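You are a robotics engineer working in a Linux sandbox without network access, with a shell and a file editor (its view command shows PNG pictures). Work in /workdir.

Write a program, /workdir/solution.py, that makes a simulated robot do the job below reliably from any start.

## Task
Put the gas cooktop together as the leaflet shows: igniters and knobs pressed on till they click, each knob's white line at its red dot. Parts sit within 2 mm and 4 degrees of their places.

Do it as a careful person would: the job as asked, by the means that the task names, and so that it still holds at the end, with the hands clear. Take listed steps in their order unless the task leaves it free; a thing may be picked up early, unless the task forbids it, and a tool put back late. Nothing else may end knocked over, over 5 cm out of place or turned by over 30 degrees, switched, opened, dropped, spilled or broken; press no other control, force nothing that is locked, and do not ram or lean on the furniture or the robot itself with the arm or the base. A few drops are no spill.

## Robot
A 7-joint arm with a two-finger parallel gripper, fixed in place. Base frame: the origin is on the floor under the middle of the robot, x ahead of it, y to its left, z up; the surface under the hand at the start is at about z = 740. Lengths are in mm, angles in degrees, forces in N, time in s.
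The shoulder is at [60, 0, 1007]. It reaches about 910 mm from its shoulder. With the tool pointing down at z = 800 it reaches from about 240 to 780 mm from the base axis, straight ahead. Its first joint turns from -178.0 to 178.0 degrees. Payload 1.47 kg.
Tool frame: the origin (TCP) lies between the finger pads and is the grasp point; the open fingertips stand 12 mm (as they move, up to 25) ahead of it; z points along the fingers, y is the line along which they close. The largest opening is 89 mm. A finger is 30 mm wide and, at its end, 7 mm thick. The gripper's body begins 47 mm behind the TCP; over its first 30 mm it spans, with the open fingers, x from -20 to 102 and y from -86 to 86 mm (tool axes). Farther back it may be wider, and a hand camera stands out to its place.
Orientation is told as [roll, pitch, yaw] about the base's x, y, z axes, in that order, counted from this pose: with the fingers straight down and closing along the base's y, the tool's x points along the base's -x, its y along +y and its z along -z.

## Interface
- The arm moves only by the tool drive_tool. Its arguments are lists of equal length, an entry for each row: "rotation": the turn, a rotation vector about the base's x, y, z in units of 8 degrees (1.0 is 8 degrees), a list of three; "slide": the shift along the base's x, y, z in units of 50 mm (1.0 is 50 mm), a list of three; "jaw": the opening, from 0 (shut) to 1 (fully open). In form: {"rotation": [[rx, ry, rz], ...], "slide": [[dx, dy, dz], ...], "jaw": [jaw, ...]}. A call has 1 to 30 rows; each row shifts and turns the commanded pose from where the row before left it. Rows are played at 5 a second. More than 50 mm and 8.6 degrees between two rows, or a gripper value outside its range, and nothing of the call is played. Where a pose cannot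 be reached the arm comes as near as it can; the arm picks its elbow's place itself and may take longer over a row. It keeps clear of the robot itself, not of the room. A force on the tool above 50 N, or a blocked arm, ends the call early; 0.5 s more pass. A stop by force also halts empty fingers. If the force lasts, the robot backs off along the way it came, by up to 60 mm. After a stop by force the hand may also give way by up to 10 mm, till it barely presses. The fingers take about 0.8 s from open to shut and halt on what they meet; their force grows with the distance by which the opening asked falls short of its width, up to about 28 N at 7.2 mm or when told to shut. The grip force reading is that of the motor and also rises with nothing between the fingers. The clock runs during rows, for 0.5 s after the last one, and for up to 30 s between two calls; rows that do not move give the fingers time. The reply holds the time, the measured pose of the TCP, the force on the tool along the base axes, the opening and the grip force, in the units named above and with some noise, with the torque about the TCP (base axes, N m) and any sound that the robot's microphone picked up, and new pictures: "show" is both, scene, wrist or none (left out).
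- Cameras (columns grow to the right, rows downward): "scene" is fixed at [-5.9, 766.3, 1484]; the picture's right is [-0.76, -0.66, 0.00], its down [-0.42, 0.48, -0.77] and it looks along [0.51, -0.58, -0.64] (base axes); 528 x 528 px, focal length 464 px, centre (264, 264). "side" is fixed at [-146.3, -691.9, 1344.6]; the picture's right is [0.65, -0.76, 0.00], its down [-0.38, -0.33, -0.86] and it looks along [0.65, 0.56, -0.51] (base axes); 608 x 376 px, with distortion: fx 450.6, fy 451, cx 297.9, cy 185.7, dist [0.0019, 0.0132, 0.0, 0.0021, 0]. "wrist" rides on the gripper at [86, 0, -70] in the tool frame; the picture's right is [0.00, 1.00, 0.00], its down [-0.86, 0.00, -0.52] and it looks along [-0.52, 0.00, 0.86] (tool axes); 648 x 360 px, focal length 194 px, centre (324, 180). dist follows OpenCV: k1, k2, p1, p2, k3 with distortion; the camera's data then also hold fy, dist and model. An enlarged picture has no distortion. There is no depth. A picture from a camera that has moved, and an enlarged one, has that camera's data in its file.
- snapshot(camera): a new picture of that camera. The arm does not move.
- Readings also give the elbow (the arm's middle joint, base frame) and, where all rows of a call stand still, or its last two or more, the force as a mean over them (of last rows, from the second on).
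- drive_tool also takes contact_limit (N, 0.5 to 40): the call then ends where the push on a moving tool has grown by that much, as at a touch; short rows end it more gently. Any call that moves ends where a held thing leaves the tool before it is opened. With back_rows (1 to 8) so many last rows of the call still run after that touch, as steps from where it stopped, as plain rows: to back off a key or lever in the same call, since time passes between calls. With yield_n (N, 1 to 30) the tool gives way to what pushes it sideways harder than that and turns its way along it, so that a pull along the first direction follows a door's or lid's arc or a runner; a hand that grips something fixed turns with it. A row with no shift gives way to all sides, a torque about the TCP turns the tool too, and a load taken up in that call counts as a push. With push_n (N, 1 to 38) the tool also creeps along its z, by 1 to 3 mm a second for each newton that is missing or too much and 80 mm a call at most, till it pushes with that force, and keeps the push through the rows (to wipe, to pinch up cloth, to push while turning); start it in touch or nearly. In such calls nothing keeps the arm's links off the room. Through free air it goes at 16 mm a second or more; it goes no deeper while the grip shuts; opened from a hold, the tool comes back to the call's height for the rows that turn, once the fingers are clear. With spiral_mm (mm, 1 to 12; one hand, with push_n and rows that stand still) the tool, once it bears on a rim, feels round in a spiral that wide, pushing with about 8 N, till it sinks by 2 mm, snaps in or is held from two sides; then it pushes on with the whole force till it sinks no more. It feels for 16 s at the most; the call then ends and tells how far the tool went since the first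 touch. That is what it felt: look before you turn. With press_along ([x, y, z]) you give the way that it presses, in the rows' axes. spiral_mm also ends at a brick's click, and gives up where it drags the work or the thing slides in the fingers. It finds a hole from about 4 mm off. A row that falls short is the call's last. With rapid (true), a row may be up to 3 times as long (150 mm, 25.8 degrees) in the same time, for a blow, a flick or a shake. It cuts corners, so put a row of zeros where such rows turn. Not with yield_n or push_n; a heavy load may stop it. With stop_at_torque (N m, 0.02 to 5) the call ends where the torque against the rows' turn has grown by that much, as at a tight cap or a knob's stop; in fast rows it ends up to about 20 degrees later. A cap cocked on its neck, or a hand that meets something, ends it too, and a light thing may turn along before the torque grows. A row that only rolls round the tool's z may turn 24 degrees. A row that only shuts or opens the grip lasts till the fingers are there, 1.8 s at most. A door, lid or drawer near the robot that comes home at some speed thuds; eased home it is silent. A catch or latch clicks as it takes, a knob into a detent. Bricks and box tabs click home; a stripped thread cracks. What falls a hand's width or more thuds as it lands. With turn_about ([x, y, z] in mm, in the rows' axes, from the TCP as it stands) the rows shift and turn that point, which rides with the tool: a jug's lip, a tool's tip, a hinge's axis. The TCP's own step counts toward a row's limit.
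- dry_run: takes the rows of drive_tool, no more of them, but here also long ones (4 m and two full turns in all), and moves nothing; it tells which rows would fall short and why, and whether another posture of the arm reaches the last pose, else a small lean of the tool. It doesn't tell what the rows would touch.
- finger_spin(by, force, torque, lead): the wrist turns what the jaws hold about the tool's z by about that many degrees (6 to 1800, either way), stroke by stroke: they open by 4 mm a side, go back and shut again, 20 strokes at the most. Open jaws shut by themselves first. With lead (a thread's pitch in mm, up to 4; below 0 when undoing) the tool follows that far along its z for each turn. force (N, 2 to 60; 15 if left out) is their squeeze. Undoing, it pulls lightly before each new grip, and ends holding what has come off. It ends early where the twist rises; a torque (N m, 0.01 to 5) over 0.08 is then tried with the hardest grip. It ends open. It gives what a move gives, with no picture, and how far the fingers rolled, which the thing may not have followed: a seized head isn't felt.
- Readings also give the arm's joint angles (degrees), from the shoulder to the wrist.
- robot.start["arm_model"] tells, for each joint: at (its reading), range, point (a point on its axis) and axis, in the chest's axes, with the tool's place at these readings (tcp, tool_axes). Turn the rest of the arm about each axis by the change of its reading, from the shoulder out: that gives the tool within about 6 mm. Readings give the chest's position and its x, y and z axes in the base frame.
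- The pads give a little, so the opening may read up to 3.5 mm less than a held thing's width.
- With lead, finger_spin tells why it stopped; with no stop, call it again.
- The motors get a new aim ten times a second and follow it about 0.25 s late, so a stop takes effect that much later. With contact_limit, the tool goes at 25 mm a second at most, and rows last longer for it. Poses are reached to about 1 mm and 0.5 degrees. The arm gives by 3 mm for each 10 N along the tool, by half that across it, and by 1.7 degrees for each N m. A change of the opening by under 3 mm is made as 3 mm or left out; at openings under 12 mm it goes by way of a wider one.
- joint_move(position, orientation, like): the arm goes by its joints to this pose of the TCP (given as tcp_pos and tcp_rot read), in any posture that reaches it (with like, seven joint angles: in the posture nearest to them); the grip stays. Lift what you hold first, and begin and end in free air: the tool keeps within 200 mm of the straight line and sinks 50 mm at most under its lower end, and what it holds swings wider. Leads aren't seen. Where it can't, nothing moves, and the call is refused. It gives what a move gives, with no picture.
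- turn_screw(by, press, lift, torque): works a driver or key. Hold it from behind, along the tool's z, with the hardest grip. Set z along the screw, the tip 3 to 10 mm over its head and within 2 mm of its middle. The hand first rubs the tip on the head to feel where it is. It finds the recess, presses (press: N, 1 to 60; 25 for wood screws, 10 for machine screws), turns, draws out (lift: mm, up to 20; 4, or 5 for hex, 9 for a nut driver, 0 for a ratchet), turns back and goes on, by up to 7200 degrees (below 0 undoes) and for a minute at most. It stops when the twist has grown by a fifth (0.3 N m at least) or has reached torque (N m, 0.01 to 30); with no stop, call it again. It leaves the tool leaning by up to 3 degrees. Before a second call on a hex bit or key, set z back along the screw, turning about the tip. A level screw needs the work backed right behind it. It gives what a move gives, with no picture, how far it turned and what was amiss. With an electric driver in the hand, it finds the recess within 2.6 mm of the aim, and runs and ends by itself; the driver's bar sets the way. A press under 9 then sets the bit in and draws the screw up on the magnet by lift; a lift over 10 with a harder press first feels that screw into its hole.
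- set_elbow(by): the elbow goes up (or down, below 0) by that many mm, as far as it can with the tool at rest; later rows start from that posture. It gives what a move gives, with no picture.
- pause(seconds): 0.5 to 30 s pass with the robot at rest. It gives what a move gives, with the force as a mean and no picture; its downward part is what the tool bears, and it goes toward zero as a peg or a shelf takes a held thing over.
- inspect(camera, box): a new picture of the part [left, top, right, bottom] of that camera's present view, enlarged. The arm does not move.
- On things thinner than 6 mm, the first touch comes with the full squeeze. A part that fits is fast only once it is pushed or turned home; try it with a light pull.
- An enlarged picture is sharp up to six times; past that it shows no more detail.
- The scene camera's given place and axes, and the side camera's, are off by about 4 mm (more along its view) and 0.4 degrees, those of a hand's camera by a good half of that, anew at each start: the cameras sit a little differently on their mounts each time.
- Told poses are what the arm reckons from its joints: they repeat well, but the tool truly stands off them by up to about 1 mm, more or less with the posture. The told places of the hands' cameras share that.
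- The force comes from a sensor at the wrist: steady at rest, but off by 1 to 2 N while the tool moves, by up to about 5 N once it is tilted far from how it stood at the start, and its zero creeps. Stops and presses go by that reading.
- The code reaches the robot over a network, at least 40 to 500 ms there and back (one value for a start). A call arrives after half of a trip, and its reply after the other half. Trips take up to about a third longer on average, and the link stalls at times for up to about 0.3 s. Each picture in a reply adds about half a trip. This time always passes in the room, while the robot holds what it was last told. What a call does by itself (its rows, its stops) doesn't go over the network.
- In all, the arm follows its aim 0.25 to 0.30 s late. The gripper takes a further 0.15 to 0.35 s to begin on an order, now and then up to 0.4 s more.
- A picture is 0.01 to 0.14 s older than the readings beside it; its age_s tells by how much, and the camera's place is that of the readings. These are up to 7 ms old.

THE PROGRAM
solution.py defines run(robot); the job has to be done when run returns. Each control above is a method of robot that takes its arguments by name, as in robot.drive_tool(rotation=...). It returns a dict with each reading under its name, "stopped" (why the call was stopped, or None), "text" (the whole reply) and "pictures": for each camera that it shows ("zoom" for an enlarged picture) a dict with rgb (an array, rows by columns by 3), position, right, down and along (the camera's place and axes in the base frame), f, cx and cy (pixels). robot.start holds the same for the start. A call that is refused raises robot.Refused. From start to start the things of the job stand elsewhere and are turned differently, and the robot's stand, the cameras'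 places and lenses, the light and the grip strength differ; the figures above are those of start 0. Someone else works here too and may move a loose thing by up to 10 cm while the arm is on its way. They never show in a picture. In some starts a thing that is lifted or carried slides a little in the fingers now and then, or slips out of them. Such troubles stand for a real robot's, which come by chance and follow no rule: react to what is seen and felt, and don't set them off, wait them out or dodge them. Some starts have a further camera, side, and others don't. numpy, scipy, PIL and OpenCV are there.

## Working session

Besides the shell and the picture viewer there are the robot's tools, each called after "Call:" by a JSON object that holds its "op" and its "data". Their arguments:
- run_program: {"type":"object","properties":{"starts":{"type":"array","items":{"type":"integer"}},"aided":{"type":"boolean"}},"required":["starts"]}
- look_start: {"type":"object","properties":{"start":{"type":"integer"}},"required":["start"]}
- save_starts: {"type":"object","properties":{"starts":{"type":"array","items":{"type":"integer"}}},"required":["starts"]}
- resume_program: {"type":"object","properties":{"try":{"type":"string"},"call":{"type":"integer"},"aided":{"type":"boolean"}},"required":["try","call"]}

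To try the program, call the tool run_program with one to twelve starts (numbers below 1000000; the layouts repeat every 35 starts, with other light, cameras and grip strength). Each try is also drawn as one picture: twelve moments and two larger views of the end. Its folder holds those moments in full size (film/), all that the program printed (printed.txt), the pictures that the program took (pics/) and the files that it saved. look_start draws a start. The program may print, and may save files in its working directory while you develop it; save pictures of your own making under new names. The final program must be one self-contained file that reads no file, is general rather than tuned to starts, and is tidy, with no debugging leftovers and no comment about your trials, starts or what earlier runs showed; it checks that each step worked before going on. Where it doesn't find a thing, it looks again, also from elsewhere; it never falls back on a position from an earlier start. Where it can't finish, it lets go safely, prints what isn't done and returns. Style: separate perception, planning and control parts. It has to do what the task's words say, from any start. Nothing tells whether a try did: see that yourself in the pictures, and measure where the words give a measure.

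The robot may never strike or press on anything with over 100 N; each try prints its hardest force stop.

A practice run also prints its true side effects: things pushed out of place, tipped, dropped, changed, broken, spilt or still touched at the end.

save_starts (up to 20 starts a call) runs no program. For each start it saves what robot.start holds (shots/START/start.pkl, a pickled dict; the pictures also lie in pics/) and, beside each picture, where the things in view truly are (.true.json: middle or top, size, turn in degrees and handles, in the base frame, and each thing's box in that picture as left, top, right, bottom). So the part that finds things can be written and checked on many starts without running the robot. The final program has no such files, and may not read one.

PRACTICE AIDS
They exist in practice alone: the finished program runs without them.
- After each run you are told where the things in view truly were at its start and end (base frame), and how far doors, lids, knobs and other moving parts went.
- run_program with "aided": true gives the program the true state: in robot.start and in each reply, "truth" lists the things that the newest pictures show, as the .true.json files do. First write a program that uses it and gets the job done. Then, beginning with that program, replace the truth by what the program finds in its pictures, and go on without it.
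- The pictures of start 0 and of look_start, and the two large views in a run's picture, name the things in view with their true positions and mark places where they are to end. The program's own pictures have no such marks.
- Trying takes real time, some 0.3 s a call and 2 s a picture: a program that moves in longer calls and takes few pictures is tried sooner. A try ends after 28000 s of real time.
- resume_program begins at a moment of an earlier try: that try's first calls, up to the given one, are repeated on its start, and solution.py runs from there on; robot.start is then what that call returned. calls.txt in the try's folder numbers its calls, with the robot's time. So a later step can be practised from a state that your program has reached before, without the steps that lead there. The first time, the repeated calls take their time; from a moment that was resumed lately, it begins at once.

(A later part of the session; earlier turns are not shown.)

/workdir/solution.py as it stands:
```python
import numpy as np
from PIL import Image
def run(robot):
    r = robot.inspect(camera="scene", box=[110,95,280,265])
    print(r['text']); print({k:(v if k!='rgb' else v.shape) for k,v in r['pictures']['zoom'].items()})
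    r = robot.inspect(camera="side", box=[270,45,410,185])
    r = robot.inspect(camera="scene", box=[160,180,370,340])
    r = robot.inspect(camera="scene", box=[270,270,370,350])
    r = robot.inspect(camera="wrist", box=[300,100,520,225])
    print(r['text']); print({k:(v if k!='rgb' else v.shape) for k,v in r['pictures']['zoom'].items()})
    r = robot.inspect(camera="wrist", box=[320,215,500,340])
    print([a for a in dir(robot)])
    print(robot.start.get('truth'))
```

View /workdir/pics/a.png

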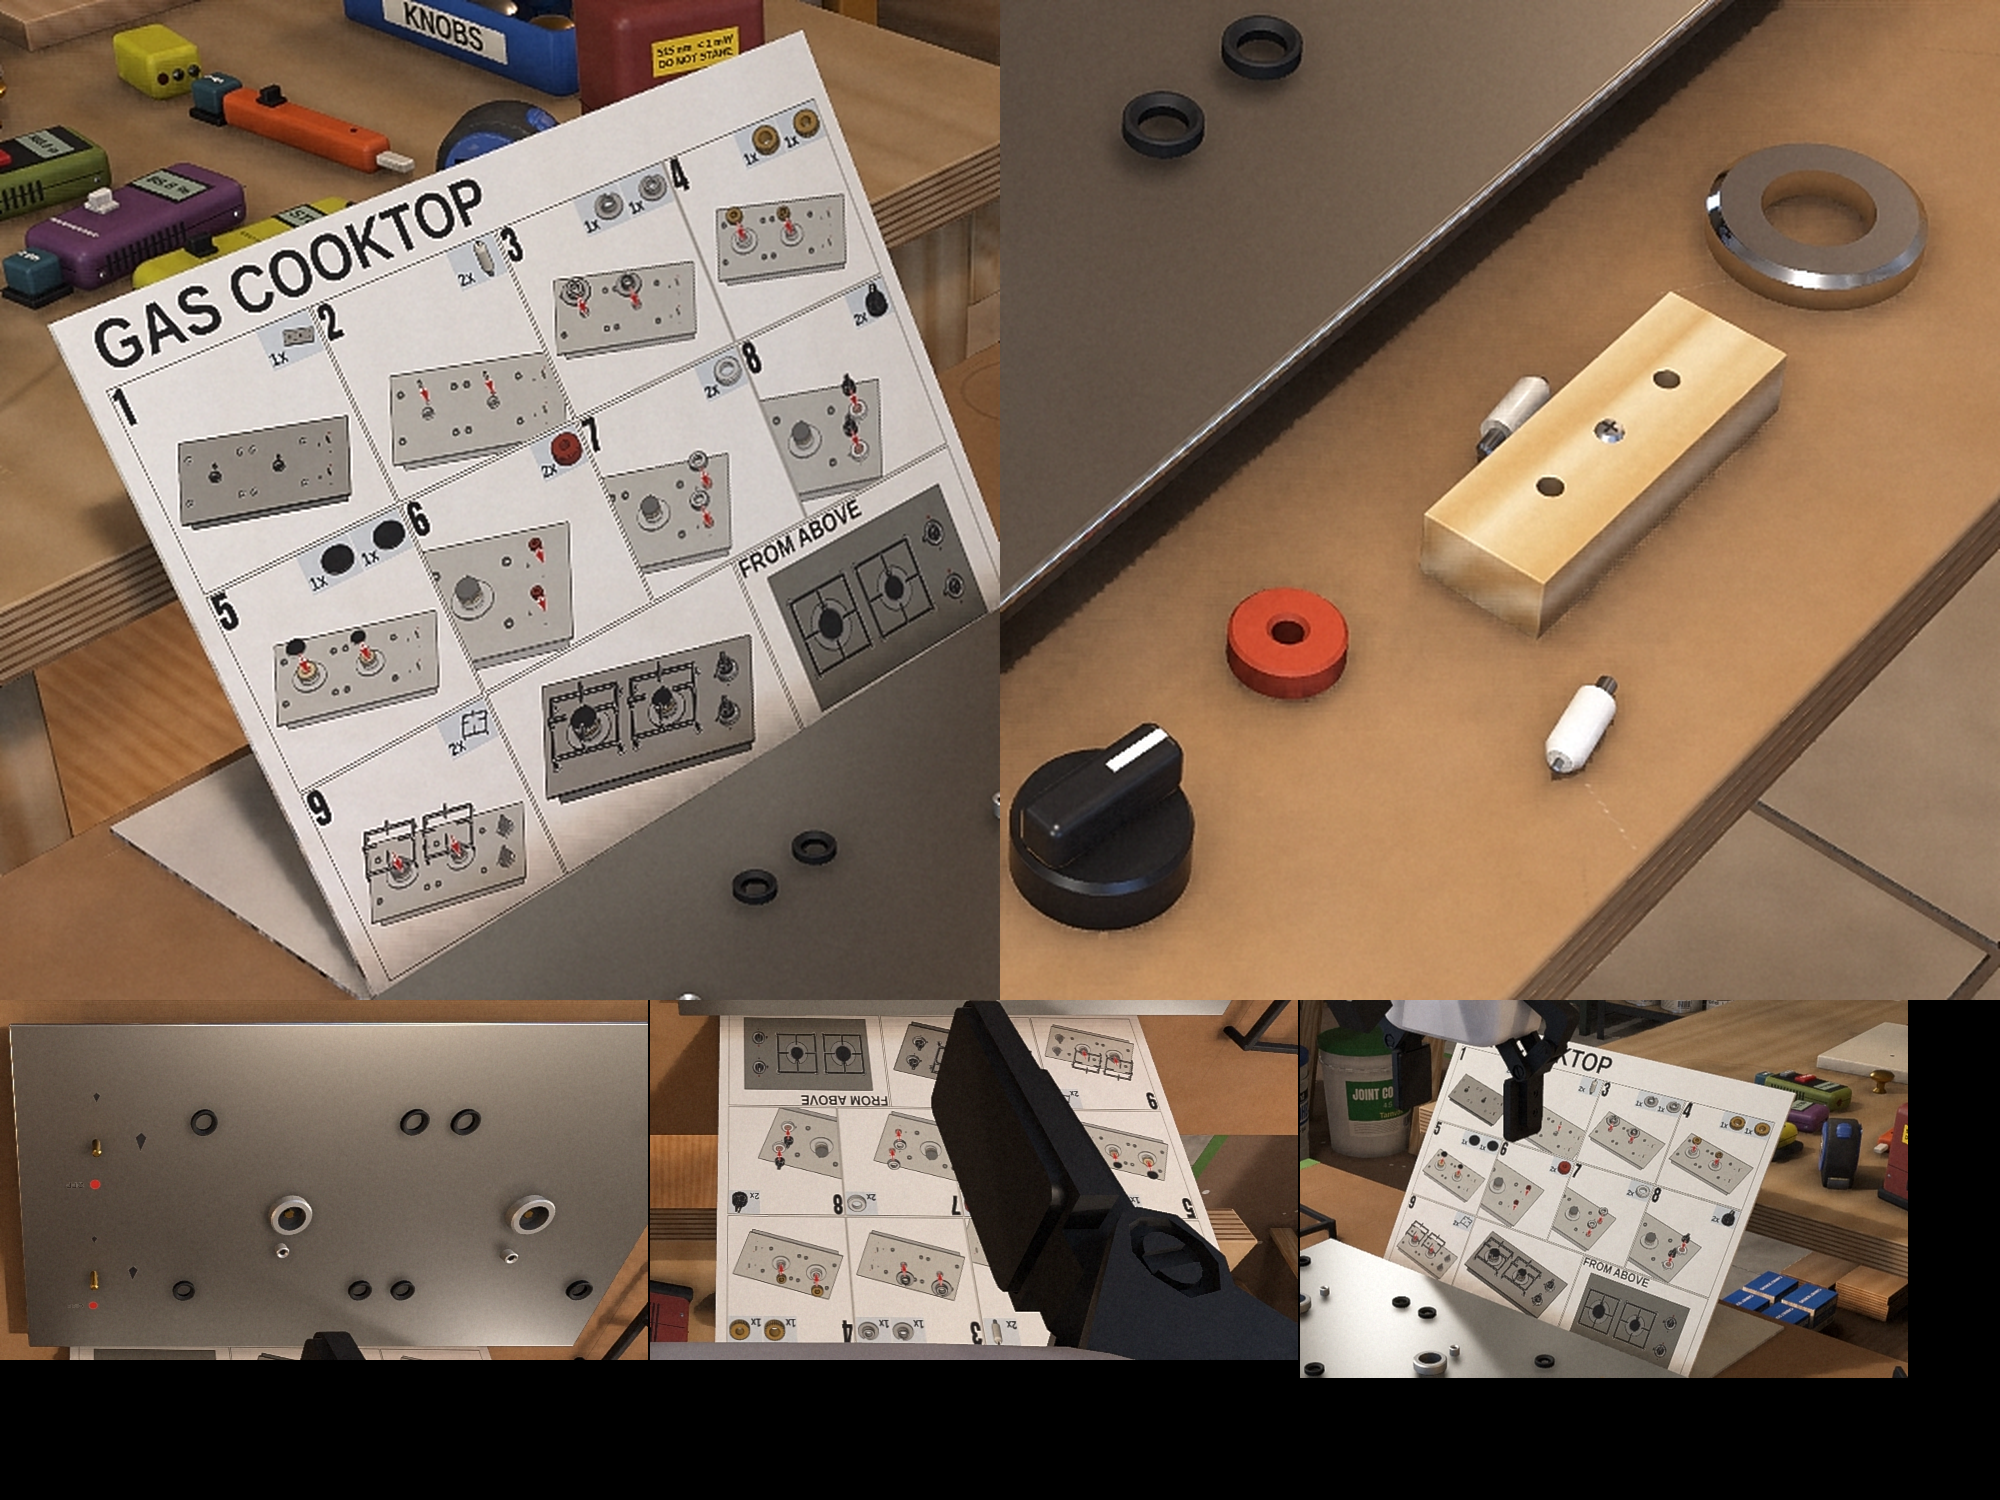

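```bash
cd /workdir; python3 -c "
import json,glob,pickle,collections
import numpy as np
D=collections.defaultdict(list)
for i in range(35):
    s=pickle.load(open(f'shots/{i}/start.pkl','rb'))
    T={}
    for f in glob.glob(f'shots/{i}/pics/*.true.json'):
        for t in json.load(open(f))['things']:
            T[(t['name'],tuple(t['centre']))]=t
    print(i,len(T),list(s['pictures']),s['tcp_pos'],s['tcp_rot'],s['chest position'],[ (round(p['f']),p['rgb'].shape[:2], 'dist' in p) for p in s['pictures'].values()], s['pictures']['scene']['position'], min(t['foot_top_z'][0] for t in T.values()))
    for t in T.values(): D[t['name']].append(t['centre']+t['size']+[t['tilt']])
for k,v in D.items():
    v=np.array(v); print(k,len(v),v.min(0),v.max(0))
"

```

```text
0 16 ['scene', 'wrist', 'side'] [436.3, -167.4, 1100.5] [-0.1, -0.1, 0.0] [0.0, 0.0, 1006.8] [(464, (528, 528), False), (194, (360, 648), False), (451, (376, 608), True)] [  -5.9  766.3 1484. ] 740.0
1 16 ['scene', 'wrist', 'side'] [392.1, 5.7, 1059.9] [0.0, -0.1, 0.2] [-0.1, 0.1, 1007.0] [(480, (528, 528), False), (194, (360, 648), False), (510, (376, 608), True)] [-270.8 -417.2 1769.1] 740.0
2 16 ['scene', 'wrist', 'side'] [419.2, 97.7, 1082.3] [0.0, 0.0, -0.1] [-0.0, 0.1, 1007.0] [(494, (528, 528), False), (194, (360, 648), False), (504, (376, 608), True)] [ 174.4  621.3 1724.3] 739.0
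3 16 ['scene', 'wrist', 'side'] [429.1, -22.1, 1012.3] [-0.1, -0.1, -0.1] [-0.1, 0.0, 1006.9] [(564, (528, 528), False), (194, (360, 648), False), (510, (376, 608), True)] [ 206.9 -873.9 1571.9] 740.0
4 16 ['scene', 'wrist', 'side'] [181.8, 485.6, 1072.3] [0.0, 0.0, 0.0] [-0.1, 0.0, 1007.0] [(720, (528, 528), False), (194, (360, 648), False), (438, (376, 608), True)] [ 373.6 -755.5 1768.1] 740.0
5 16 ['scene', 'wrist', 'side'] [249.0, 303.4, 1066.8] [0.0, 0.0, 0.0] [-0.1, 0.1, 1006.9] [(523, (528, 528), False), (194, (360, 648), False), (510, (376, 608), True)] [ 328.7 -382.5 1687.8] 740.0
6 16 ['scene', 'wrist', 'side'] [444.4, 192.5, 1063.0] [0.0, 0.0, 0.0] [0.2, -0.0, 1006.9] [(646, (528, 528), False), (194, (360, 648), False), (467, (376, 608), True)] [   7.6 -796.8 1965.5] 740.0
7 16 ['scene', 'wrist', 'side'] [226.0, 356.8, 1090.0] [0.0, 0.0, 0.1] [-0.0, 0.1, 1007.0] [(725, (528, 528), False), (194, (360, 648), False), (498, (376, 608), True)] [ 989.3 -821.5 1671.1] 739.0
8 16 ['scene', 'wrist', 'side'] [463.0, 4.5, 997.1] [0.0, 0.0, 0.1] [-0.1, 0.1, 1007.2] [(650, (528, 528), False), (194, (360, 648), False), (510, (376, 608), True)] [ 539.  -865.6 1813.1] 739.0
9 16 ['scene', 'wrist', 'side'] [435.9, -156.4, 1069.2] [0.0, 0.0, 0.0] [0.0, -0.1, 1007.0] [(548, (528, 528), False), (194, (360, 648), False), (510, (376, 608), True)] [ 147.2  850.  1474.5] 740.0
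10 16 ['scene', 'wrist', 'side'] [401.2, -231.1, 1045.9] [0.0, 0.0, -0.1] [-0.0, 0.2, 1007.1] [(497, (528, 528), False), (194, (360, 648), False), (481, (376, 608), True)] [ 177.   583.6 1772.7] 740.0
11 16 ['scene', 'wrist', 'side'] [413.6, -273.2, 1092.1] [0.0, 0.1, 0.0] [0.0, -0.0, 1006.7] [(467, (528, 528), False), (194, (360, 648), False), (450, (376, 608), True)] [ 229.5  868.2 1421. ] 740.0
12 16 ['scene', 'wrist', 'side'] [200.3, 401.8, 1021.2] [0.0, 0.1, -0.1] [0.1, -0.0, 1007.1] [(483, (528, 528), False), (194, (360, 648), False), (510, (376, 608), True)] [ 732.7 -425.1 1625. ] 738.0
13 16 ['scene', 'wrist', 'side'] [443.4, -147.3, 1054.1] [0.0, 0.0, -0.1] [0.1, 0.2, 1007.2] [(489, (528, 528), False), (194, (360, 648), False), (510, (376, 608), True)] [  69.4  512.1 1733.6] 740.0
14 16 ['scene', 'wrist', 'side'] [380.2, 92.7, 1033.2] [-0.1, 0.1, -0.3] [0.0, 0.1, 1007.1] [(495, (528, 528), False), (194, (360, 648), False), (510, (376, 608), True)] [ 114.3  700.8 1636.3] 739.0
15 16 ['scene', 'wrist', 'side'] [422.6, 326.2, 1043.0] [0.0, 0.0, 0.0] [0.0, -0.2, 1006.8] [(695, (528, 528), False), (194, (360, 648), False), (510, (376, 608), True)] [-158.3 -859.2 1878.7] 740.0
16 16 ['scene', 'wrist', 'side'] [262.6, 313.5, 1000.7] [0.0, 0.0, 0.0] [0.1, -0.0, 1007.0] [(684, (528, 528), False), (194, (360, 648), False), (510, (376, 608), True)] [  95.9 -886.4 1929.3] 740.0
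17 16 ['scene', 'wrist', 'side'] [94.5, -393.8, 995.2] [0.1, 0.1, 0.0] [-0.1, 0.1, 1007.1] [(465, (528, 528), False), (194, (360, 648), False), (475, (376, 608), True)] [ 448.9  329.1 1701.3] 740.0
18 16 ['scene', 'wrist', 'side'] [435.0, 309.7, 1058.9] [0.0, 0.0, 0.0] [-0.0, 0.1, 1007.1] [(710, (528, 528), False), (194, (360, 648), False), (454, (376, 608), True)] [-667.4  584.9 1865.7] 738.0
19 16 ['scene', 'wrist', 'side'] [271.5, 278.5, 993.3] [-0.1, -0.1, 0.0] [0.0, 0.1, 1007.0] [(725, (528, 528), False), (194, (360, 648), False), (486, (376, 608), True)] [ 699.1 -928.7 1597.6] 740.0
20 16 ['scene', 'wrist', 'side'] [79.2, 358.0, 1091.3] [0.0, 0.0, 0.0] [0.0, -0.0, 1006.9] [(472, (528, 528), False), (194, (360, 648), False), (475, (376, 608), True)] [ 588.  -328.  1607.9] 740.0
21 16 ['scene', 'wrist', 'side'] [357.2, 336.5, 1092.4] [-0.1, 0.0, -0.1] [-0.0, 0.2, 1007.0] [(526, (528, 528), False), (194, (360, 648), False), (510, (376, 608), True)] [  -5.2 -429.5 1714.7] 740.0
22 16 ['scene', 'wrist', 'side'] [442.8, 299.2, 1026.2] [0.0, 0.0, 0.0] [0.0, -0.0, 1007.0] [(543, (528, 528), False), (194, (360, 648), False), (510, (376, 608), True)] [ -17.5 -624.5 1765.9] 740.0
23 16 ['scene', 'wrist', 'side'] [85.0, 404.2, 998.0] [0.0, 0.0, 0.1] [0.0, -0.0, 1007.0] [(510, (528, 528), False), (194, (360, 648), False), (510, (376, 608), True)] [ 463.5 -408.2 1770.1] 739.0
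24 16 ['scene', 'wrist', 'side'] [160.2, -383.8, 995.5] [0.0, 0.0, 0.1] [-0.0, 0.0, 1007.0] [(480, (528, 528), False), (194, (360, 648), False), (460, (376, 608), True)] [ 541.8  518.8 1536.7] 740.0
25 16 ['scene', 'wrist', 'side'] [401.4, 230.0, 1092.6] [0.0, 0.0, -0.1] [0.0, 0.2, 1007.2] [(540, (528, 528), False), (194, (360, 648), False), (502, (376, 608), True)] [ -53.8 -562.9 1672.8] 739.0
26 16 ['scene', 'wrist', 'side'] [481.0, -231.1, 1099.0] [0.0, 0.0, 0.0] [0.0, -0.1, 1007.1] [(487, (528, 528), False), (194, (360, 648), False), (510, (376, 608), True)] [  53.   472.4 1776.5] 740.0
27 16 ['scene', 'wrist', 'side'] [414.2, -206.6, 1074.3] [0.0, 0.0, 0.0] [0.0, -0.0, 1007.1] [(483, (528, 528), False), (194, (360, 648), False), (510, (376, 608), True)] [ 158.5  692.6 1692.6] 740.0
28 16 ['scene', 'wrist', 'side'] [455.5, -84.8, 1025.0] [0.0, 0.0, 0.0] [0.0, -0.0, 1007.1] [(652, (528, 528), False), (194, (360, 648), False), (502, (376, 608), True)] [-481.  -472.8 1991.9] 740.0
29 16 ['scene', 'wrist', 'side'] [411.3, 340.5, 1019.7] [0.0, 0.0, 0.0] [-0.0, 0.0, 1007.0] [(686, (528, 528), False), (194, (360, 648), False), (510, (376, 608), True)] [ 782.4 -617.8 1907.1] 740.0
30 16 ['scene', 'wrist', 'side'] [440.9, -249.4, 1095.7] [0.0, -0.1, 0.0] [-0.1, -0.1, 1007.1] [(513, (528, 528), False), (194, (360, 648), False), (490, (376, 608), True)] [ 107.3  657.3 1731.7] 740.0
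31 16 ['scene', 'wrist', 'side'] [175.8, -336.3, 994.8] [0.0, 0.0, 0.0] [0.0, -0.0, 1007.0] [(488, (528, 528), False), (194, (360, 648), False), (510, (376, 608), True)] [ 550.6  406.  1717.2] 738.0
32 16 ['scene', 'wrist', 'side'] [14.0, 500.3, 1004.1] [0.1, 0.0, 0.0] [0.1, -0.2, 1007.0] [(658, (528, 528), False), (194, (360, 648), False), (510, (376, 608), True)] [ 578.  -842.9 1751.4] 740.0
33 16 ['scene', 'wrist', 'side'] [458.2, 64.3, 1058.4] [0.0, 0.0, -0.1] [0.1, 0.1, 1006.8] [(504, (528, 528), False), (194, (360, 648), False), (510, (376, 608), True)] [ -25.7  721.2 1540.1] 740.0
34 16 ['scene', 'wrist', 'side'] [356.1, 297.0, 1002.8] [0.0, 0.0, 0.0] [-0.1, 0.0, 1007.0] [(502, (528, 528), False), (194, (360, 648), False), (510, (376, 608), True)] [ 244.1 -764.  1611.7] 740.0
large burner base 35 [  54. -147.  749.  100.  100.   18.    0.] [648. 617. 749. 100. 100.  18.   0.]
large burner crown 35 [-121.  -28.  749.   60.   60.   17.    0.] [780. 700. 749.  60.  60.  17.   0.]
large burner cap 35 [-89. -14. 747.  62.  62.  14.   0.] [687. 694. 747.  62.  62.  14.   0.]
pan support 70 [ 161. -811.  766.  163.  163.   52.    0.] [864. 807. 766. 163. 163.  52.   0.]
knob seal 70 [ -41. -545.  744.   24.   24.    9.    0.] [509. 374. 744.  24.  24.   9.   0.]
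knob collar 70 [  32. -670.  745.   50.   50.    9.    0.] [691. 201. 745.  50.  50.   9.   0.]
small burner base 35 [  29. -642.  749.   88.   88.   18.    0.] [703. 153. 749.  88.  88.  18.   0.]
small burner crown 35 [ -65. -689.  749.   48.   48.   17.    0.] [764.  49. 749.  48.  48.  17.   0.]
small burner cap 35 [ -20. -611.  747.   50.   50.   14.    0.] [776. 148. 747.  50.  50.  14.   0.]
igniter 70 [ 125. -280.  744.    9.    9.   29.    0.] [453. 378. 765.   9.   9.  29.  90.]
burner knob 70 [ -10. -129.  753.   38.   38.   27.    0.] [524. 508. 753.  38.  38.  27.   0.]
```

```bash
cd /workdir; mkdir -p dev; cat > dev/common.py <<'EOF'
import json,glob,pickle
import numpy as np, cv2
from PIL import Image
def start(i): return pickle.load(open(f'/workdir/shots/{i}/start.pkl','rb'))
def truth(i):
    T={}
    for f in glob.glob(f'/workdir/shots/{i}/pics/*.true.json'):
        for t in json.load(open(f))['things']:
            T[(t['name'],tuple(t['centre']))]=t
    return list(T.values())
def loadpic(path):
    p=json.load(open(path.replace('.png','.json')))
    for k in ('position','right','down','along'): p[k]=np.array(p[k])
    p['rgb']=np.array(Image.open(path).convert('RGB'))
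    return p
def proj(p,P):
    d=np.asarray(P,float)-p['position']
    z=d@p['along']
    return np.stack([p['cx']+p['f']*(d@p['right'])/z, p['cy']+p.get('fy',p['f'])*(d@p['down'])/z],-1),z
def ortho(p,x0,x1,y0,y1,z,res):
    xs=np.arange(x1,x0,-res); ys=np.arange(y1,y0,-res)
    X,Y=np.meshgrid(xs,ys,indexing='ij')
    uv,zz=proj(p,np.stack([X,Y,np.full_like(X,z)],-1))
    uv[zz<=0]=-10
    return cv2.remap(p['rgb'],(uv[...,0]-.5).astype('f4'),(uv[...,1]-.5).astype('f4'),cv2.INTER_CUBIC)
def sheet(ims,cols,path):
    h=max(i.shape[0] for i in ims); w=max(i.shape[1] for i in ims)
    rows=(len(ims)+cols-1)//cols
    W=np.zeros((rows*h,cols*w,3),np.uint8)
    for k,i in enumerate(ims):
        if i.ndim==2: i=np.dstack([i]*3)
        W[k//cols*h:k//cols*h+i.shape[0],k%cols*w:k%cols*w+i.shape[1]]=i
    Image.fromarray(W).save(path)
EOF
cd dev; python3 -c "
from common import *
ims=[]
for i in range(35):
    s=start(i)
    im=ortho(s['pictures']['scene'],-250,1000,-950,950,745,4.5)
    for t in truth(i):
        x,y,_=t['centre']
        cv2.circle(im,(int((950-y)/4.5),int((1000-x)/4.5)),2,(255,0,255) if t['name']!='igniter' else ((0,255,255) if t['tilt']>45 else (255,255,0)),-1)
    for r in (240,780): cv2.circle(im,(int(950/4.5),int(1000/4.5)),int(r/4.5),(0,255,0),1)
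    cv2.putText(im,str(i),(5,20),0,0.7,(255,255,255),2)
    ims.append(im)
sheet(ims,5,'../pics/a.png')
for i in range(35):
    print(i,[(t['centre'],t['tilt'],t['yaw'],t['foot_top_z']) for t in truth(i) if t['name']=='igniter'], [round(np.hypot(*t['centre'][:2])) for t in truth(i) if t['name']=='pan support'], max(round(np.hypot(*t['centre'][:2])) for t in truth(i) if t['name']!='pan support'))
"

```

```text
0 [([331.0, 174.0, 744.0], 90, -79.0, [740.0, 749.0]), ([396.0, 107.0, 744.0], 90, 97.0, [740.0, 749.0])] [827, 875] 708
1 [([359.0, -202.0, 744.0], 90, -146.0, [740.0, 749.0]), ([237.0, -280.0, 744.0], 90, -90.0, [740.0, 749.0])] [868, 840] 781
2 [([404.0, 184.0, 744.0], 90, -95.0, [740.0, 749.0]), ([453.0, 51.0, 744.0], 90, 180.0, [739.0, 750.0])] [850, 819] 755
3 [([372.0, 127.0, 744.0], 90, 31.0, [740.0, 749.0]), ([388.0, 83.0, 744.0], 90, -43.0, [740.0, 749.0])] [868, 881] 761
4 [([125.0, 351.0, 744.0], 90, 102.0, [740.0, 749.0]), ([234.0, 276.0, 744.0], 90, -64.0, [740.0, 749.0])] [817, 847] 650
5 [([220.0, 265.0, 744.0], 90, 116.0, [740.0, 749.0]), ([200.0, 323.0, 765.0], 0, -45.0, [751.0, 780.0])] [795, 801] 702
6 [([337.0, 60.0, 744.0], 90, -177.0, [740.0, 749.0]), ([337.0, 115.0, 744.0], 90, 2.0, [740.0, 749.0])] [861, 876] 694
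7 [([270.0, 166.0, 744.0], 90, -90.0, [739.0, 750.0]), ([296.0, 269.0, 744.0], 90, -70.0, [740.0, 749.0])] [823, 849] 748
8 [([242.0, 192.0, 744.0], 90, -48.0, [739.0, 750.0]), ([271.0, 252.0, 765.0], 0, -45.0, [751.0, 780.0])] [868, 891] 764
9 [([338.0, 83.0, 744.0], 90, 0.0, [740.0, 749.0]), ([337.0, 2.0, 744.0], 90, 170.0, [740.0, 749.0])] [841, 796] 696
10 [([370.0, 132.0, 765.0], 0, -90.0, [751.0, 780.0]), ([370.0, 87.0, 765.0], 0, -90.0, [751.0, 780.0])] [860, 853] 708
11 [([400.0, 128.0, 744.0], 90, 110.0, [740.0, 749.0]), ([377.0, 46.0, 744.0], 90, 62.0, [740.0, 749.0])] [787, 891] 713
12 [([303.0, 273.0, 744.0], 90, 122.0, [738.0, 751.0]), ([329.0, 228.0, 744.0], 90, -79.0, [740.0, 749.0])] [783, 828] 709
13 [([420.0, 116.0, 744.0], 90, 176.0, [740.0, 749.0]), ([378.0, -9.0, 744.0], 90, 53.0, [740.0, 749.0])] [854, 813] 694
14 [([348.0, 136.0, 744.0], 90, 177.0, [739.0, 750.0]), ([371.0, 185.0, 744.0], 90, -164.0, [740.0, 749.0])] [796, 777] 729
15 [([401.0, 45.0, 744.0], 90, 144.0, [740.0, 749.0]), ([401.0, -62.0, 744.0], 90, 99.0, [740.0, 749.0])] [788, 822] 657
16 [([322.0, 155.0, 744.0], 90, -151.0, [740.0, 749.0]), ([388.0, -5.0, 744.0], 90, 139.0, [740.0, 749.0])] [846, 825] 682
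17 [([323.0, -236.0, 744.0], 90, -162.0, [740.0, 749.0]), ([301.0, -175.0, 744.0], 90, 174.0, [740.0, 749.0])] [823, 863] 690
18 [([163.0, 285.0, 744.0], 90, 15.0, [740.0, 749.0]), ([234.0, 236.0, 744.0], 90, 156.0, [738.0, 751.0])] [803, 838] 735
19 [([239.0, 284.0, 765.0], 0, -45.0, [751.0, 780.0]), ([210.0, 243.0, 744.0], 90, 46.0, [740.0, 749.0])] [811, 851] 733
20 [([183.0, 378.0, 744.0], 90, 117.0, [740.0, 749.0]), ([168.0, 310.0, 744.0], 90, 58.0, [740.0, 749.0])] [789, 804] 675
21 [([318.0, 212.0, 744.0], 90, -36.0, [740.0, 749.0]), ([337.0, 92.0, 744.0], 90, -155.0, [740.0, 749.0])] [827, 857] 727
22 [([320.0, 22.0, 744.0], 90, -10.0, [740.0, 749.0]), ([370.0, -13.0, 765.0], 0, -90.0, [751.0, 780.0])] [842, 869] 717
23 [([227.0, 250.0, 744.0], 90, 76.0, [740.0, 749.0]), ([229.0, 209.0, 744.0], 90, 159.0, [739.0, 750.0])] [830, 840] 730
24 [([350.0, -209.0, 744.0], 90, 40.0, [740.0, 749.0]), ([346.0, -138.0, 744.0], 90, 50.0, [740.0, 749.0])] [830, 831] 760
25 [([348.0, 66.0, 744.0], 90, 179.0, [739.0, 750.0]), ([396.0, 94.0, 744.0], 90, -56.0, [740.0, 749.0])] [870, 785] 695
26 [([370.0, 32.0, 765.0], 0, -90.0, [751.0, 780.0]), ([334.0, -39.0, 744.0], 90, 38.0, [740.0, 749.0])] [837, 822] 747
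27 [([391.0, 91.0, 744.0], 90, -90.0, [740.0, 749.0]), ([359.0, 168.0, 744.0], 90, -175.0, [740.0, 749.0])] [874, 830] 731
28 [([378.0, -187.0, 744.0], 90, -131.0, [740.0, 749.0]), ([284.0, -209.0, 744.0], 90, -91.0, [740.0, 749.0])] [846, 807] 725
29 [([208.0, 309.0, 744.0], 90, -135.0, [740.0, 749.0]), ([259.0, 306.0, 744.0], 90, -98.0, [740.0, 749.0])] [813, 804] 758
30 [([335.0, 73.0, 744.0], 90, -141.0, [740.0, 749.0]), ([342.0, 19.0, 744.0], 90, -122.0, [740.0, 749.0])] [875, 861] 744
31 [([335.0, -160.0, 744.0], 90, 95.0, [740.0, 749.0]), ([302.0, -185.0, 744.0], 90, 146.0, [738.0, 751.0])] [889, 790] 676
32 [([181.0, 376.0, 744.0], 90, 70.0, [740.0, 749.0]), ([254.0, 232.0, 744.0], 90, 100.0, [740.0, 749.0])] [856, 891] 783
33 [([395.0, 157.0, 744.0], 90, 125.0, [740.0, 749.0]), ([403.0, 64.0, 744.0], 90, -92.0, [740.0, 749.0])] [842, 806] 716
34 [([379.0, 232.0, 744.0], 90, 97.0, [740.0, 749.0]), ([329.0, 63.0, 744.0], 90, 145.0, [740.0, 749.0])] [792, 819] 726
```

View /workdir/pics/a.png

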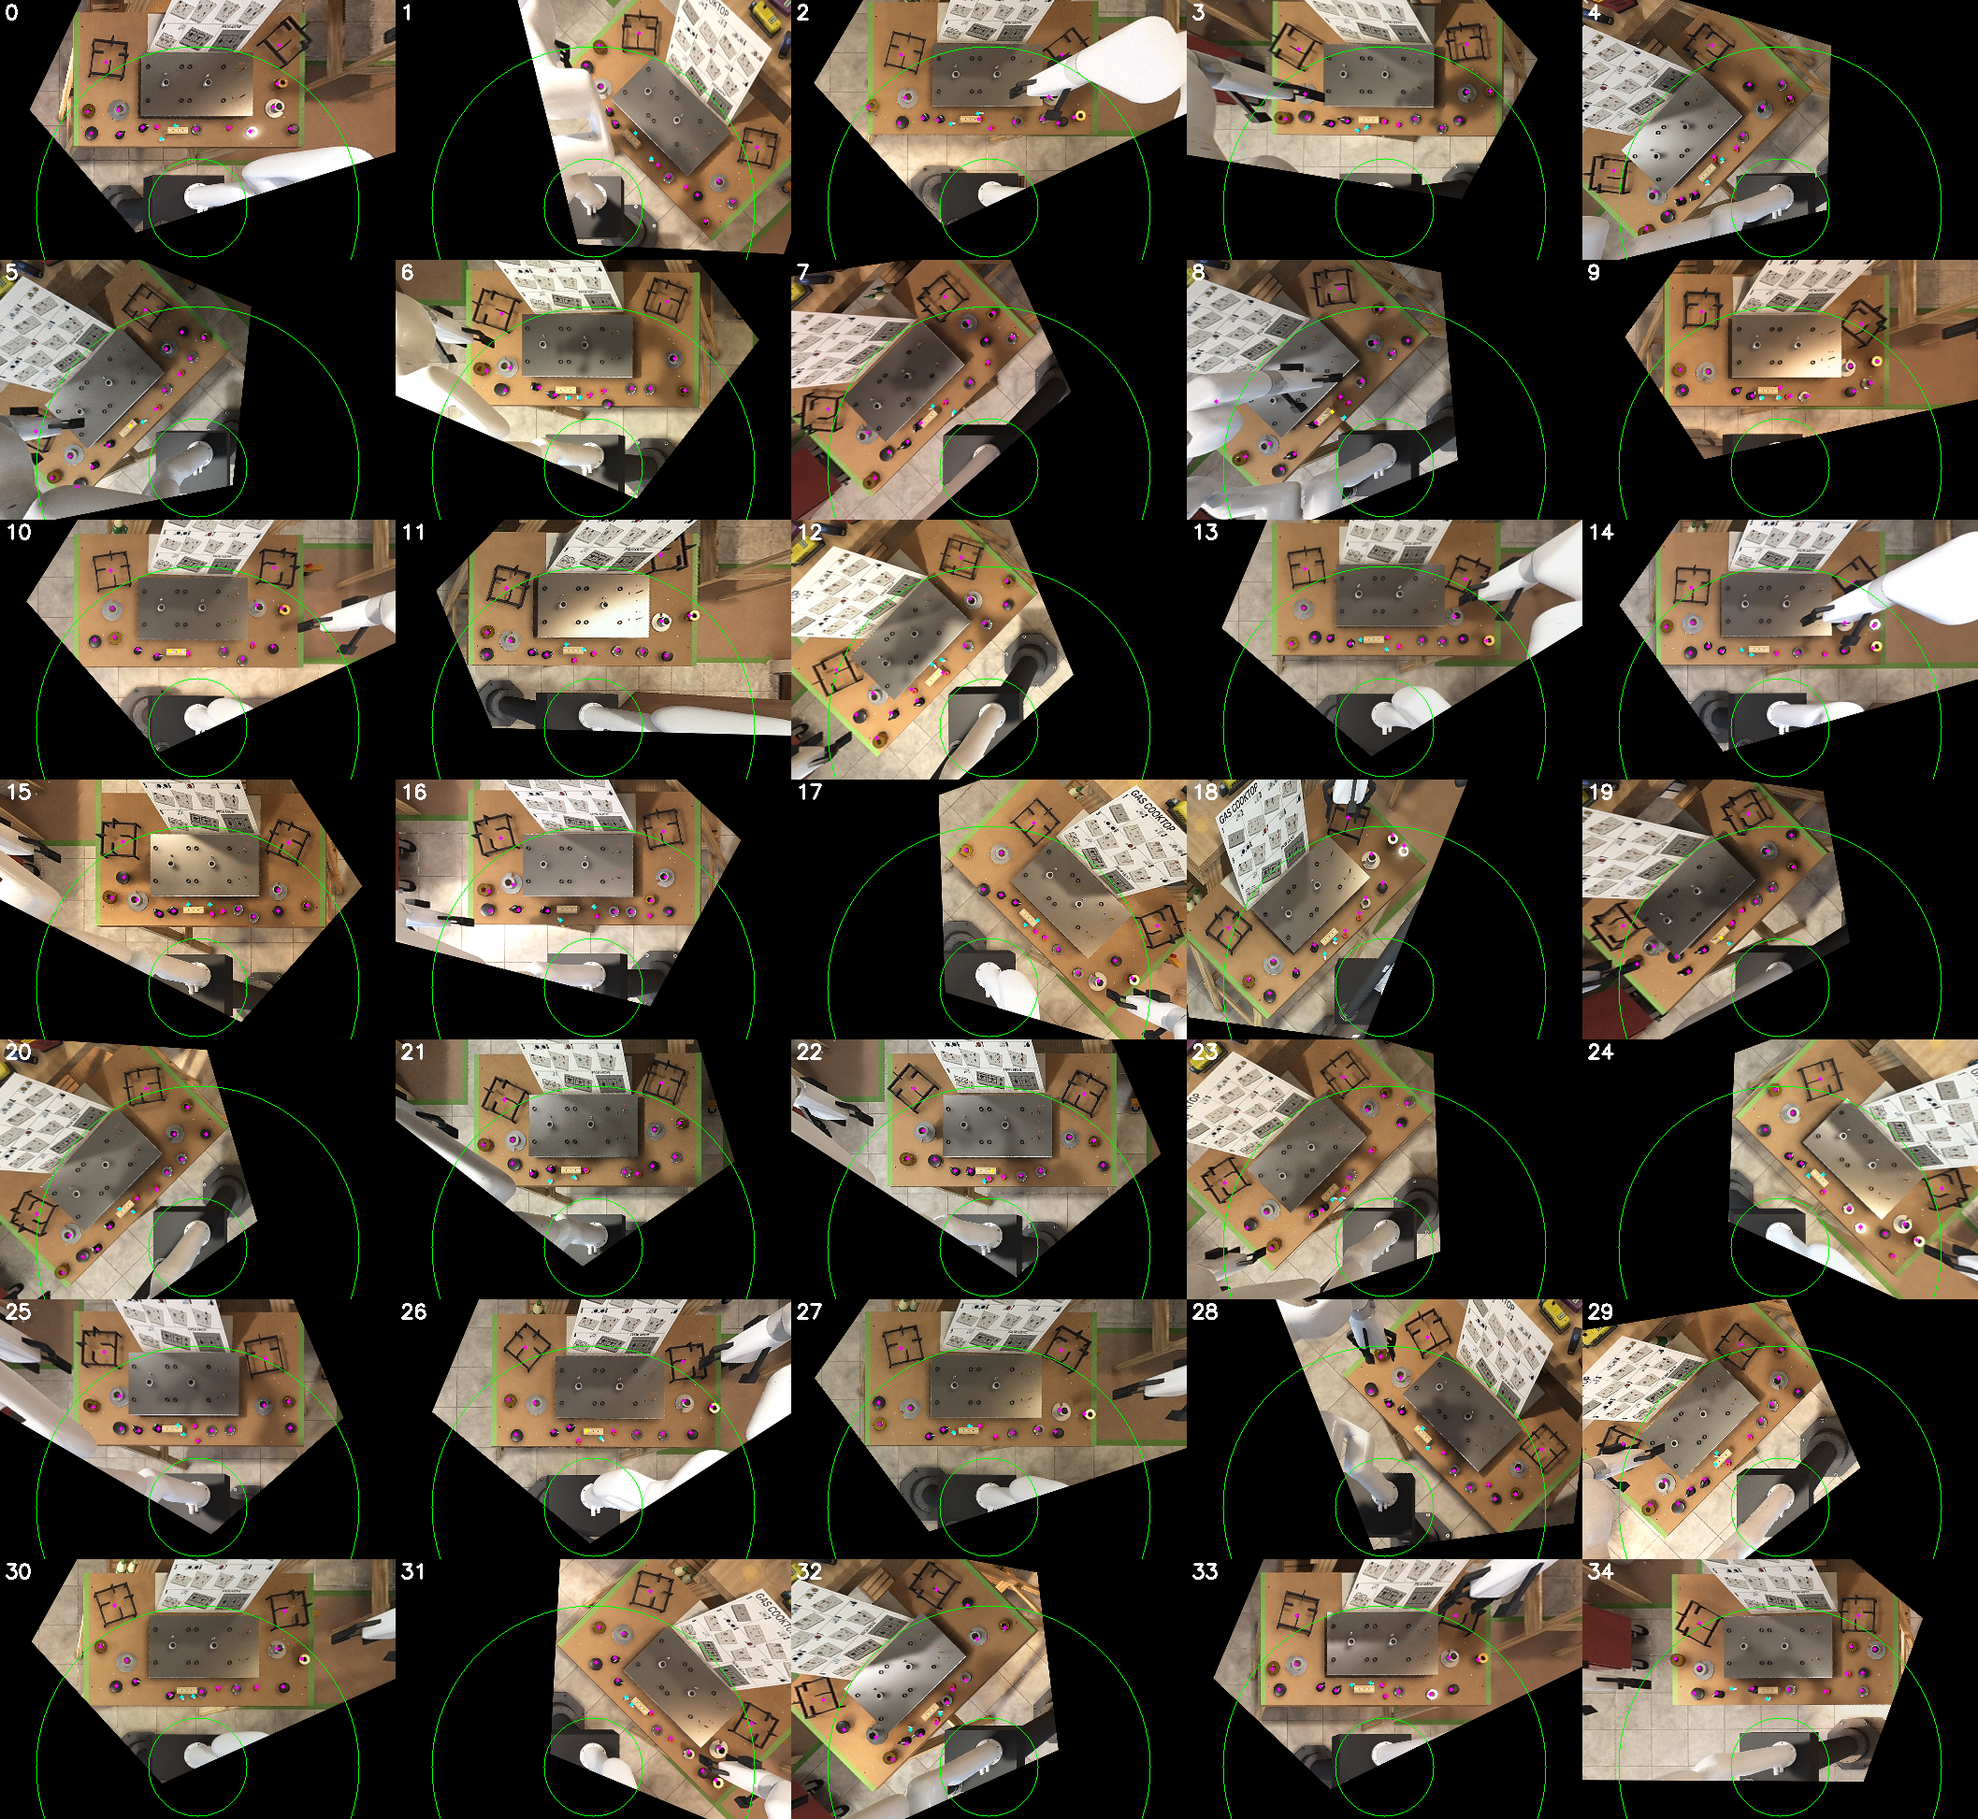

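```bash
cd /workdir; cat > dev/lib0.py <<'EOF'
import numpy as np, cv2, math
from scipy.spatial.transform import Rotation as Rot
R0=np.diag([-1.,1.,-1.])
def rz(a): return Rot.from_euler('z',a,degrees=True).as_matrix()
def ry(a): return Rot.from_euler('y',a,degrees=True).as_matrix()
def rx(a): return Rot.from_euler('x',a,degrees=True).as_matrix()
def rpy2R(r): return Rot.from_euler('xyz',r,degrees=True).as_matrix()@R0
def R2rpy(R): return Rot.from_matrix(R@R0.T).as_euler('xyz',degrees=True)
def down(yaw,tilt=0): return rz(yaw)@ry(tilt)@R0
def proj(p,P):
    d=np.asarray(P,float)-p['position']; z=d@p['along']
    return np.stack([p['cx']+p['f']*(d@p['right'])/z, p['cy']+p['f']*(d@p['down'])/z],-1)
class Arm:
    def __init__(s,robot):
        s.r=robot; s.take(robot.start); s.jaw=min(1,robot.start['gripper_width']/89); s.sync()
    def take(s,r):
        s.last=r; s.p=np.array(r['tcp_pos'],float); s.R=rpy2R(r['tcp_rot']); return r
    def sync(s): s.cp=s.p.copy(); s.cR=s.R.copy()
    def rows(s,p,R,step=40,astep=8):
        d=np.asarray(p,float)-s.cp; w=Rot.from_matrix(R@s.cR.T).as_rotvec(degrees=True)
        n=max(1,math.ceil(np.linalg.norm(d)/step),math.ceil(np.linalg.norm(w)/astep))
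        return [(d/n,w/n)]*n
    def go(s,p,R=None,jaw=None,step=40,astep=8,hold=1,log=True,**kw):
        R=s.cR if R is None else R
        if jaw is not None: s.jaw=jaw/89
        rows=s.rows(p,R,step,astep)+[(np.zeros(3),np.zeros(3))]*hold
        for i in range(0,len(rows),30):
            c=rows[i:i+30]
            r=s.take(s.r.drive_tool(rotation=[(w/8).tolist() for d,w in c],slide=[(d/50).tolist() for d,w in c],jaw=[s.jaw]*len(c),**kw))
            if r['stopped']: break
        if r['stopped']: s.sync()
        else: s.cp=np.array(p,float); s.cR=R
        if log: print('go',np.round(p,1),np.round(R2rpy(R),1),'->',s.p,r['tcp_rot'],'F',r['contact_force'],'w',r['gripper_width'],r['gripper_force'],r['stopped'],'q',r['joint angles'])
        return r
    def cam(s):
        pos=s.p+s.R@np.array([86,0,-70.]); a=np.radians(31.27)
        return dict(position=pos,right=s.R@[0,1,0],down=s.R@[-np.cos(a),0,-np.sin(a)],along=s.R@[-np.sin(a),0,np.cos(a)],f=193.7,cx=324,cy=180)
    def zoom(s,P,k=6):
        u,v=proj(s.cam(),P); w,h=324/k,180/k
        u=np.clip(u,w,648-w); v=np.clip(v,h,360-h)
        return s.r.inspect(camera='wrist',box=[int(u-w),int(v-h),int(u-w)+int(2*w),int(v-h)+int(2*h)])['pictures']['zoom']
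EOF
cat > dev/e1.py <<'EOF'
def run(robot):
    a=Arm(robot)
    def look(P,h,back,k,yaw=0):
        R=down(yaw); p=np.array(P,float)+[0,0,h]+rz(yaw)@[back,0,0]
        a.go(p,R); return a.zoom(P,k)
    r=a.go([520,30,1000],down(0),show='wrist'); print(r['text'])
    # plate features
    a.go([620,160,860],down(0),show='wrist')
    a.zoom([620,150,765],3)
    a.go([620,-10,860],down(0),show='wrist')
    a.zoom([620,-10,765],3)
    a.go([600,-170,860],down(0),show='wrist')
    a.zoom([560,-170,765],3)
    a.go([600,-170,900],down(0))
    a.go([450,-170,900],down(0))
    look([483,-366,749],90,40,2)
    look([596,-382,749],70,40,3)
    look([382,-449,747],70,40,3)
    look([369,-253,745],70,40,3)
    look([388,-149,745],70,60,4)
    look([370,70,755],70,60,3)
    look([331,174,744],70,60,6)
    look([386,266,755],70,60,3)
    look([473,380,749],90,40,2)
    look([464,528,749],70,40,3)
    a.go([640,400,900],down(30),show='wrist')
    a.zoom([701,439,766],1.5)
    for box in ([40,250,200,380],[180,330,240,390],[130,380,230,460]):
        robot.inspect(camera='scene',box=box)
    a.go([500,100,1000],down(0))
EOF
cat dev/lib0.py dev/e1.py > solution.py
```

```text
(no output)
```

Call:
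{"op": "run_program", "data": {"starts": [0]}}

```text
start 0: the program ran to its end; ended at 49 s after 35 calls; force stops 0; side effects: none; picture: runs/004_start0/film.png
truly, at the start (base frame, mm): large burner base middle [473.0, 380.0, 749.0], turned -119.0 degrees; large burner crown middle [464.0, 528.0, 749.0], turned -164.0 degrees; large burner cap middle [361.0, 513.0, 747.0], turned -141.0 degrees; pan support middle [701.0, 439.0, 766.0], turned -6.0 degrees; knob seal middle [388.0, -149.0, 744.0], turned 103.0 degrees; knob collar middle [380.0, 6.0, 745.0], turned 168.0 degrees; small burner base middle [483.0, -366.0, 749.0], turned 165.0 degrees; small burner crown middle [596.0, -382.0, 749.0], turned -91.0 degrees; small burner cap middle [382.0, -449.0, 747.0], turned 179.0 degrees; pan support middle [783.0, -391.0, 766.0], turned -47.0 degrees; knob seal middle [392.0, 196.0, 744.0], turned -81.0 degrees; knob collar middle [369.0, -253.0, 745.0], turned 128.0 degrees; igniter middle [331.0, 174.0, 744.0], turned -79.0 degrees; burner knob middle [353.0, 377.0, 753.0], turned 28.0 degrees; igniter middle [396.0, 107.0, 744.0], turned 97.0 degrees; burner knob middle [386.0, 266.0, 753.0], turned 172.0 degrees
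truly, at the end (base frame, mm): large burner base middle [473.0, 380.0, 749.0], turned -119.0 degrees; large burner crown middle [464.0, 528.0, 749.0], turned -164.0 degrees; large burner cap middle [361.0, 513.0, 747.0], turned -141.0 degrees; pan support middle [701.0, 439.0, 766.0], turned -6.0 degrees; knob seal middle [388.0, -149.0, 744.0], turned 103.0 degrees; knob collar middle [380.0, 6.0, 745.0], turned 168.0 degrees; small burner base middle [483.0, -366.0, 749.0], turned 165.0 degrees; small burner crown middle [596.0, -382.0, 749.0], turned -91.0 degrees; small burner cap middle [382.0, -449.0, 747.0], turned 179.0 degrees; pan support middle [783.0, -391.0, 766.0], turned -47.0 degrees; knob seal middle [392.0, 196.0, 744.0], turned -81.0 degrees; knob collar middle [369.0, -253.0, 745.0], turned 128.0 degrees; igniter middle [331.0, 174.0, 744.0], turned -79.0 degrees; burner knob middle [353.0, 377.0, 753.0], turned 28.0 degrees; igniter middle [396.0, 107.0, 744.0], turned 97.0 degrees; burner knob middle [386.0, 266.0, 753.0], turned 172.0 degrees
19.7 -10.1 860.4] [0.0, 0.0, 0.0] F [0.0, 0.3, 0.0] w 88.8 0.0 None q [-130.6, -41.5, 117.7, 101.6, 41.2, 63.1, 152.8]
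go [ 600 -170  860] [0. 0. 0.] -> [ 599.6 -170.1  860.3] [0.0, 0.1, 0.0] F [0.2, 0.3, 0.3] w 88.8 0.0 None q [-148.2, -42.5, 118.2, 99.9, 41.5, 63.8, 136.4]
go [ 600 -170  900] [0. 0. 0.] -> [ 599.9 -169.7  900.2] [-0.1, 0.0, 0.0] F [0.2, 0.2, 0.1] w 88.8 0.0 None q [-146.5, -40.2, 114.6, 97.5, 39.1, 68.5, 137.9]
go [ 450 -170  900] [0. 0. 0.] -> [ 449.8 -169.1  900.3] [-0.1, 0.0, 0.0] F [0.2, 0.3, -0.2] w 88.8 0.1 None q [-107.8, -24.2, 80.0, 131.3, 28.8, 56.6, 134.4]
go [ 523. -366.  839.] [0. 0. 0.] -> [ 522.8 -366.1  838.6] [0.0, 0.1, 0.0] F [0.6, 0.0, -0.1] w 88.8 0.2 None q [-173.7, -48.2, 120.9, 93.8, 44.9, 64.7, 115.1]
go [ 636. -382.  819.] [0. 0. 0.] -> [ 597.8 -376.4  825.6] [0.0, 0.1, -0.1] F [0.3, 0.4, -0.1] w 88.8 0.1 None q [-175.4, -81.5, 91.1, 69.8, 81.5, 91.9, 114.9]
go [ 422. -449.  817.] [0. 0. 0.] -> [ 384.7 -443.2  823.7] [-0.1, 0.1, -0.1] F [0.3, 0.1, -0.1] w 88.8 0.0 None q [-173.4, -80.4, 88.0, 102.5, 80.1, 89.8, 84.1]
go [ 409. -253.  815.] [0. 0. 0.] -> [ 371.6 -247.1  821.2] [-0.2, 0.1, -0.1] F [0.0, 0.0, -0.3] w 88.8 0.0 None q [-134.0, -83.1, 81.9, 135.9, 79.3, 90.5, 89.7]
go [ 448. -149.  815.] [0. 0. 0.] -> [ 410.4 -142.9  821.2] [-0.2, 0.1, -0.1] F [0.0, 0.0, 0.0] w 88.8 0.0 None q [-115.1, -85.8, 80.5, 139.5, 79.9, 92.8, 104.9]
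go [430.  70. 825.] [0. 0. 0.] -> [392.4  76.7 832. ] [-0.2, 0.0, -0.1] F [0.2, 0.1, -0.1] w 88.8 0.0 None q [-75.5, -92.5, 76.2, 146.0, 79.7, 99.6, 137.9]
go [391. 174. 814.] [0. 0. 0.] -> [353.2 180.6 820.4] [-0.2, 0.0, -0.1] F [0.1, -0.1, 0.0] w 88.8 0.0 None q [-61.8, -111.0, 74.0, 145.5, 89.3, 116.1, 155.6]
go [446. 266. 825.] [0. 0. 0.] -> [408.5 272.3 832. ] [-0.2, 0.0, -0.1] F [0.1, -0.1, -0.1] w 88.8 0.1 None q [-67.5, -96.2, 76.3, 125.9, 86.8, 104.7, 166.9]
go [513. 380. 839.] [0. 0. 0.] -> [449.1 342.9 840.5] [-0.2, 0.0, 0.1] F [0.1, -0.4, -0.2] w 88.8 0.0 None q [-75.6, -93.3, 76.3, 108.8, 88.5, 104.0, 175.6]
go [504. 528. 819.] [0. 0. 0.] -> [448.4 345.2 838.6] [-0.3, 0.1, 0.4] F [0.0, -0.2, 0.1] w 88.8 0.0 None q [-75.6, -93.3, 76.5, 108.5, 88.5, 103.9, 175.7]
go [640 400 900] [ 0.  0. 30.] -> [584.  216.8 920.2] [0.0, 0.1, 30.8] F [0.3, 0.1, 0.1] w 88.8 0.0 None q [-103.8, -81.9, 73.8, 91.7, 81.1, 105.8, 131.3]
go [ 500  100 1000] [0. 0. 0.] -> [ 443.8  -83.9 1019.6] [0.0, -0.1, 0.5] F [0.2, 0.2, 0.0] w 88.8 0.0 None q [-114.4, -74.5, 56.5, 119.0, 58.6, 109.7, 115.8]
```

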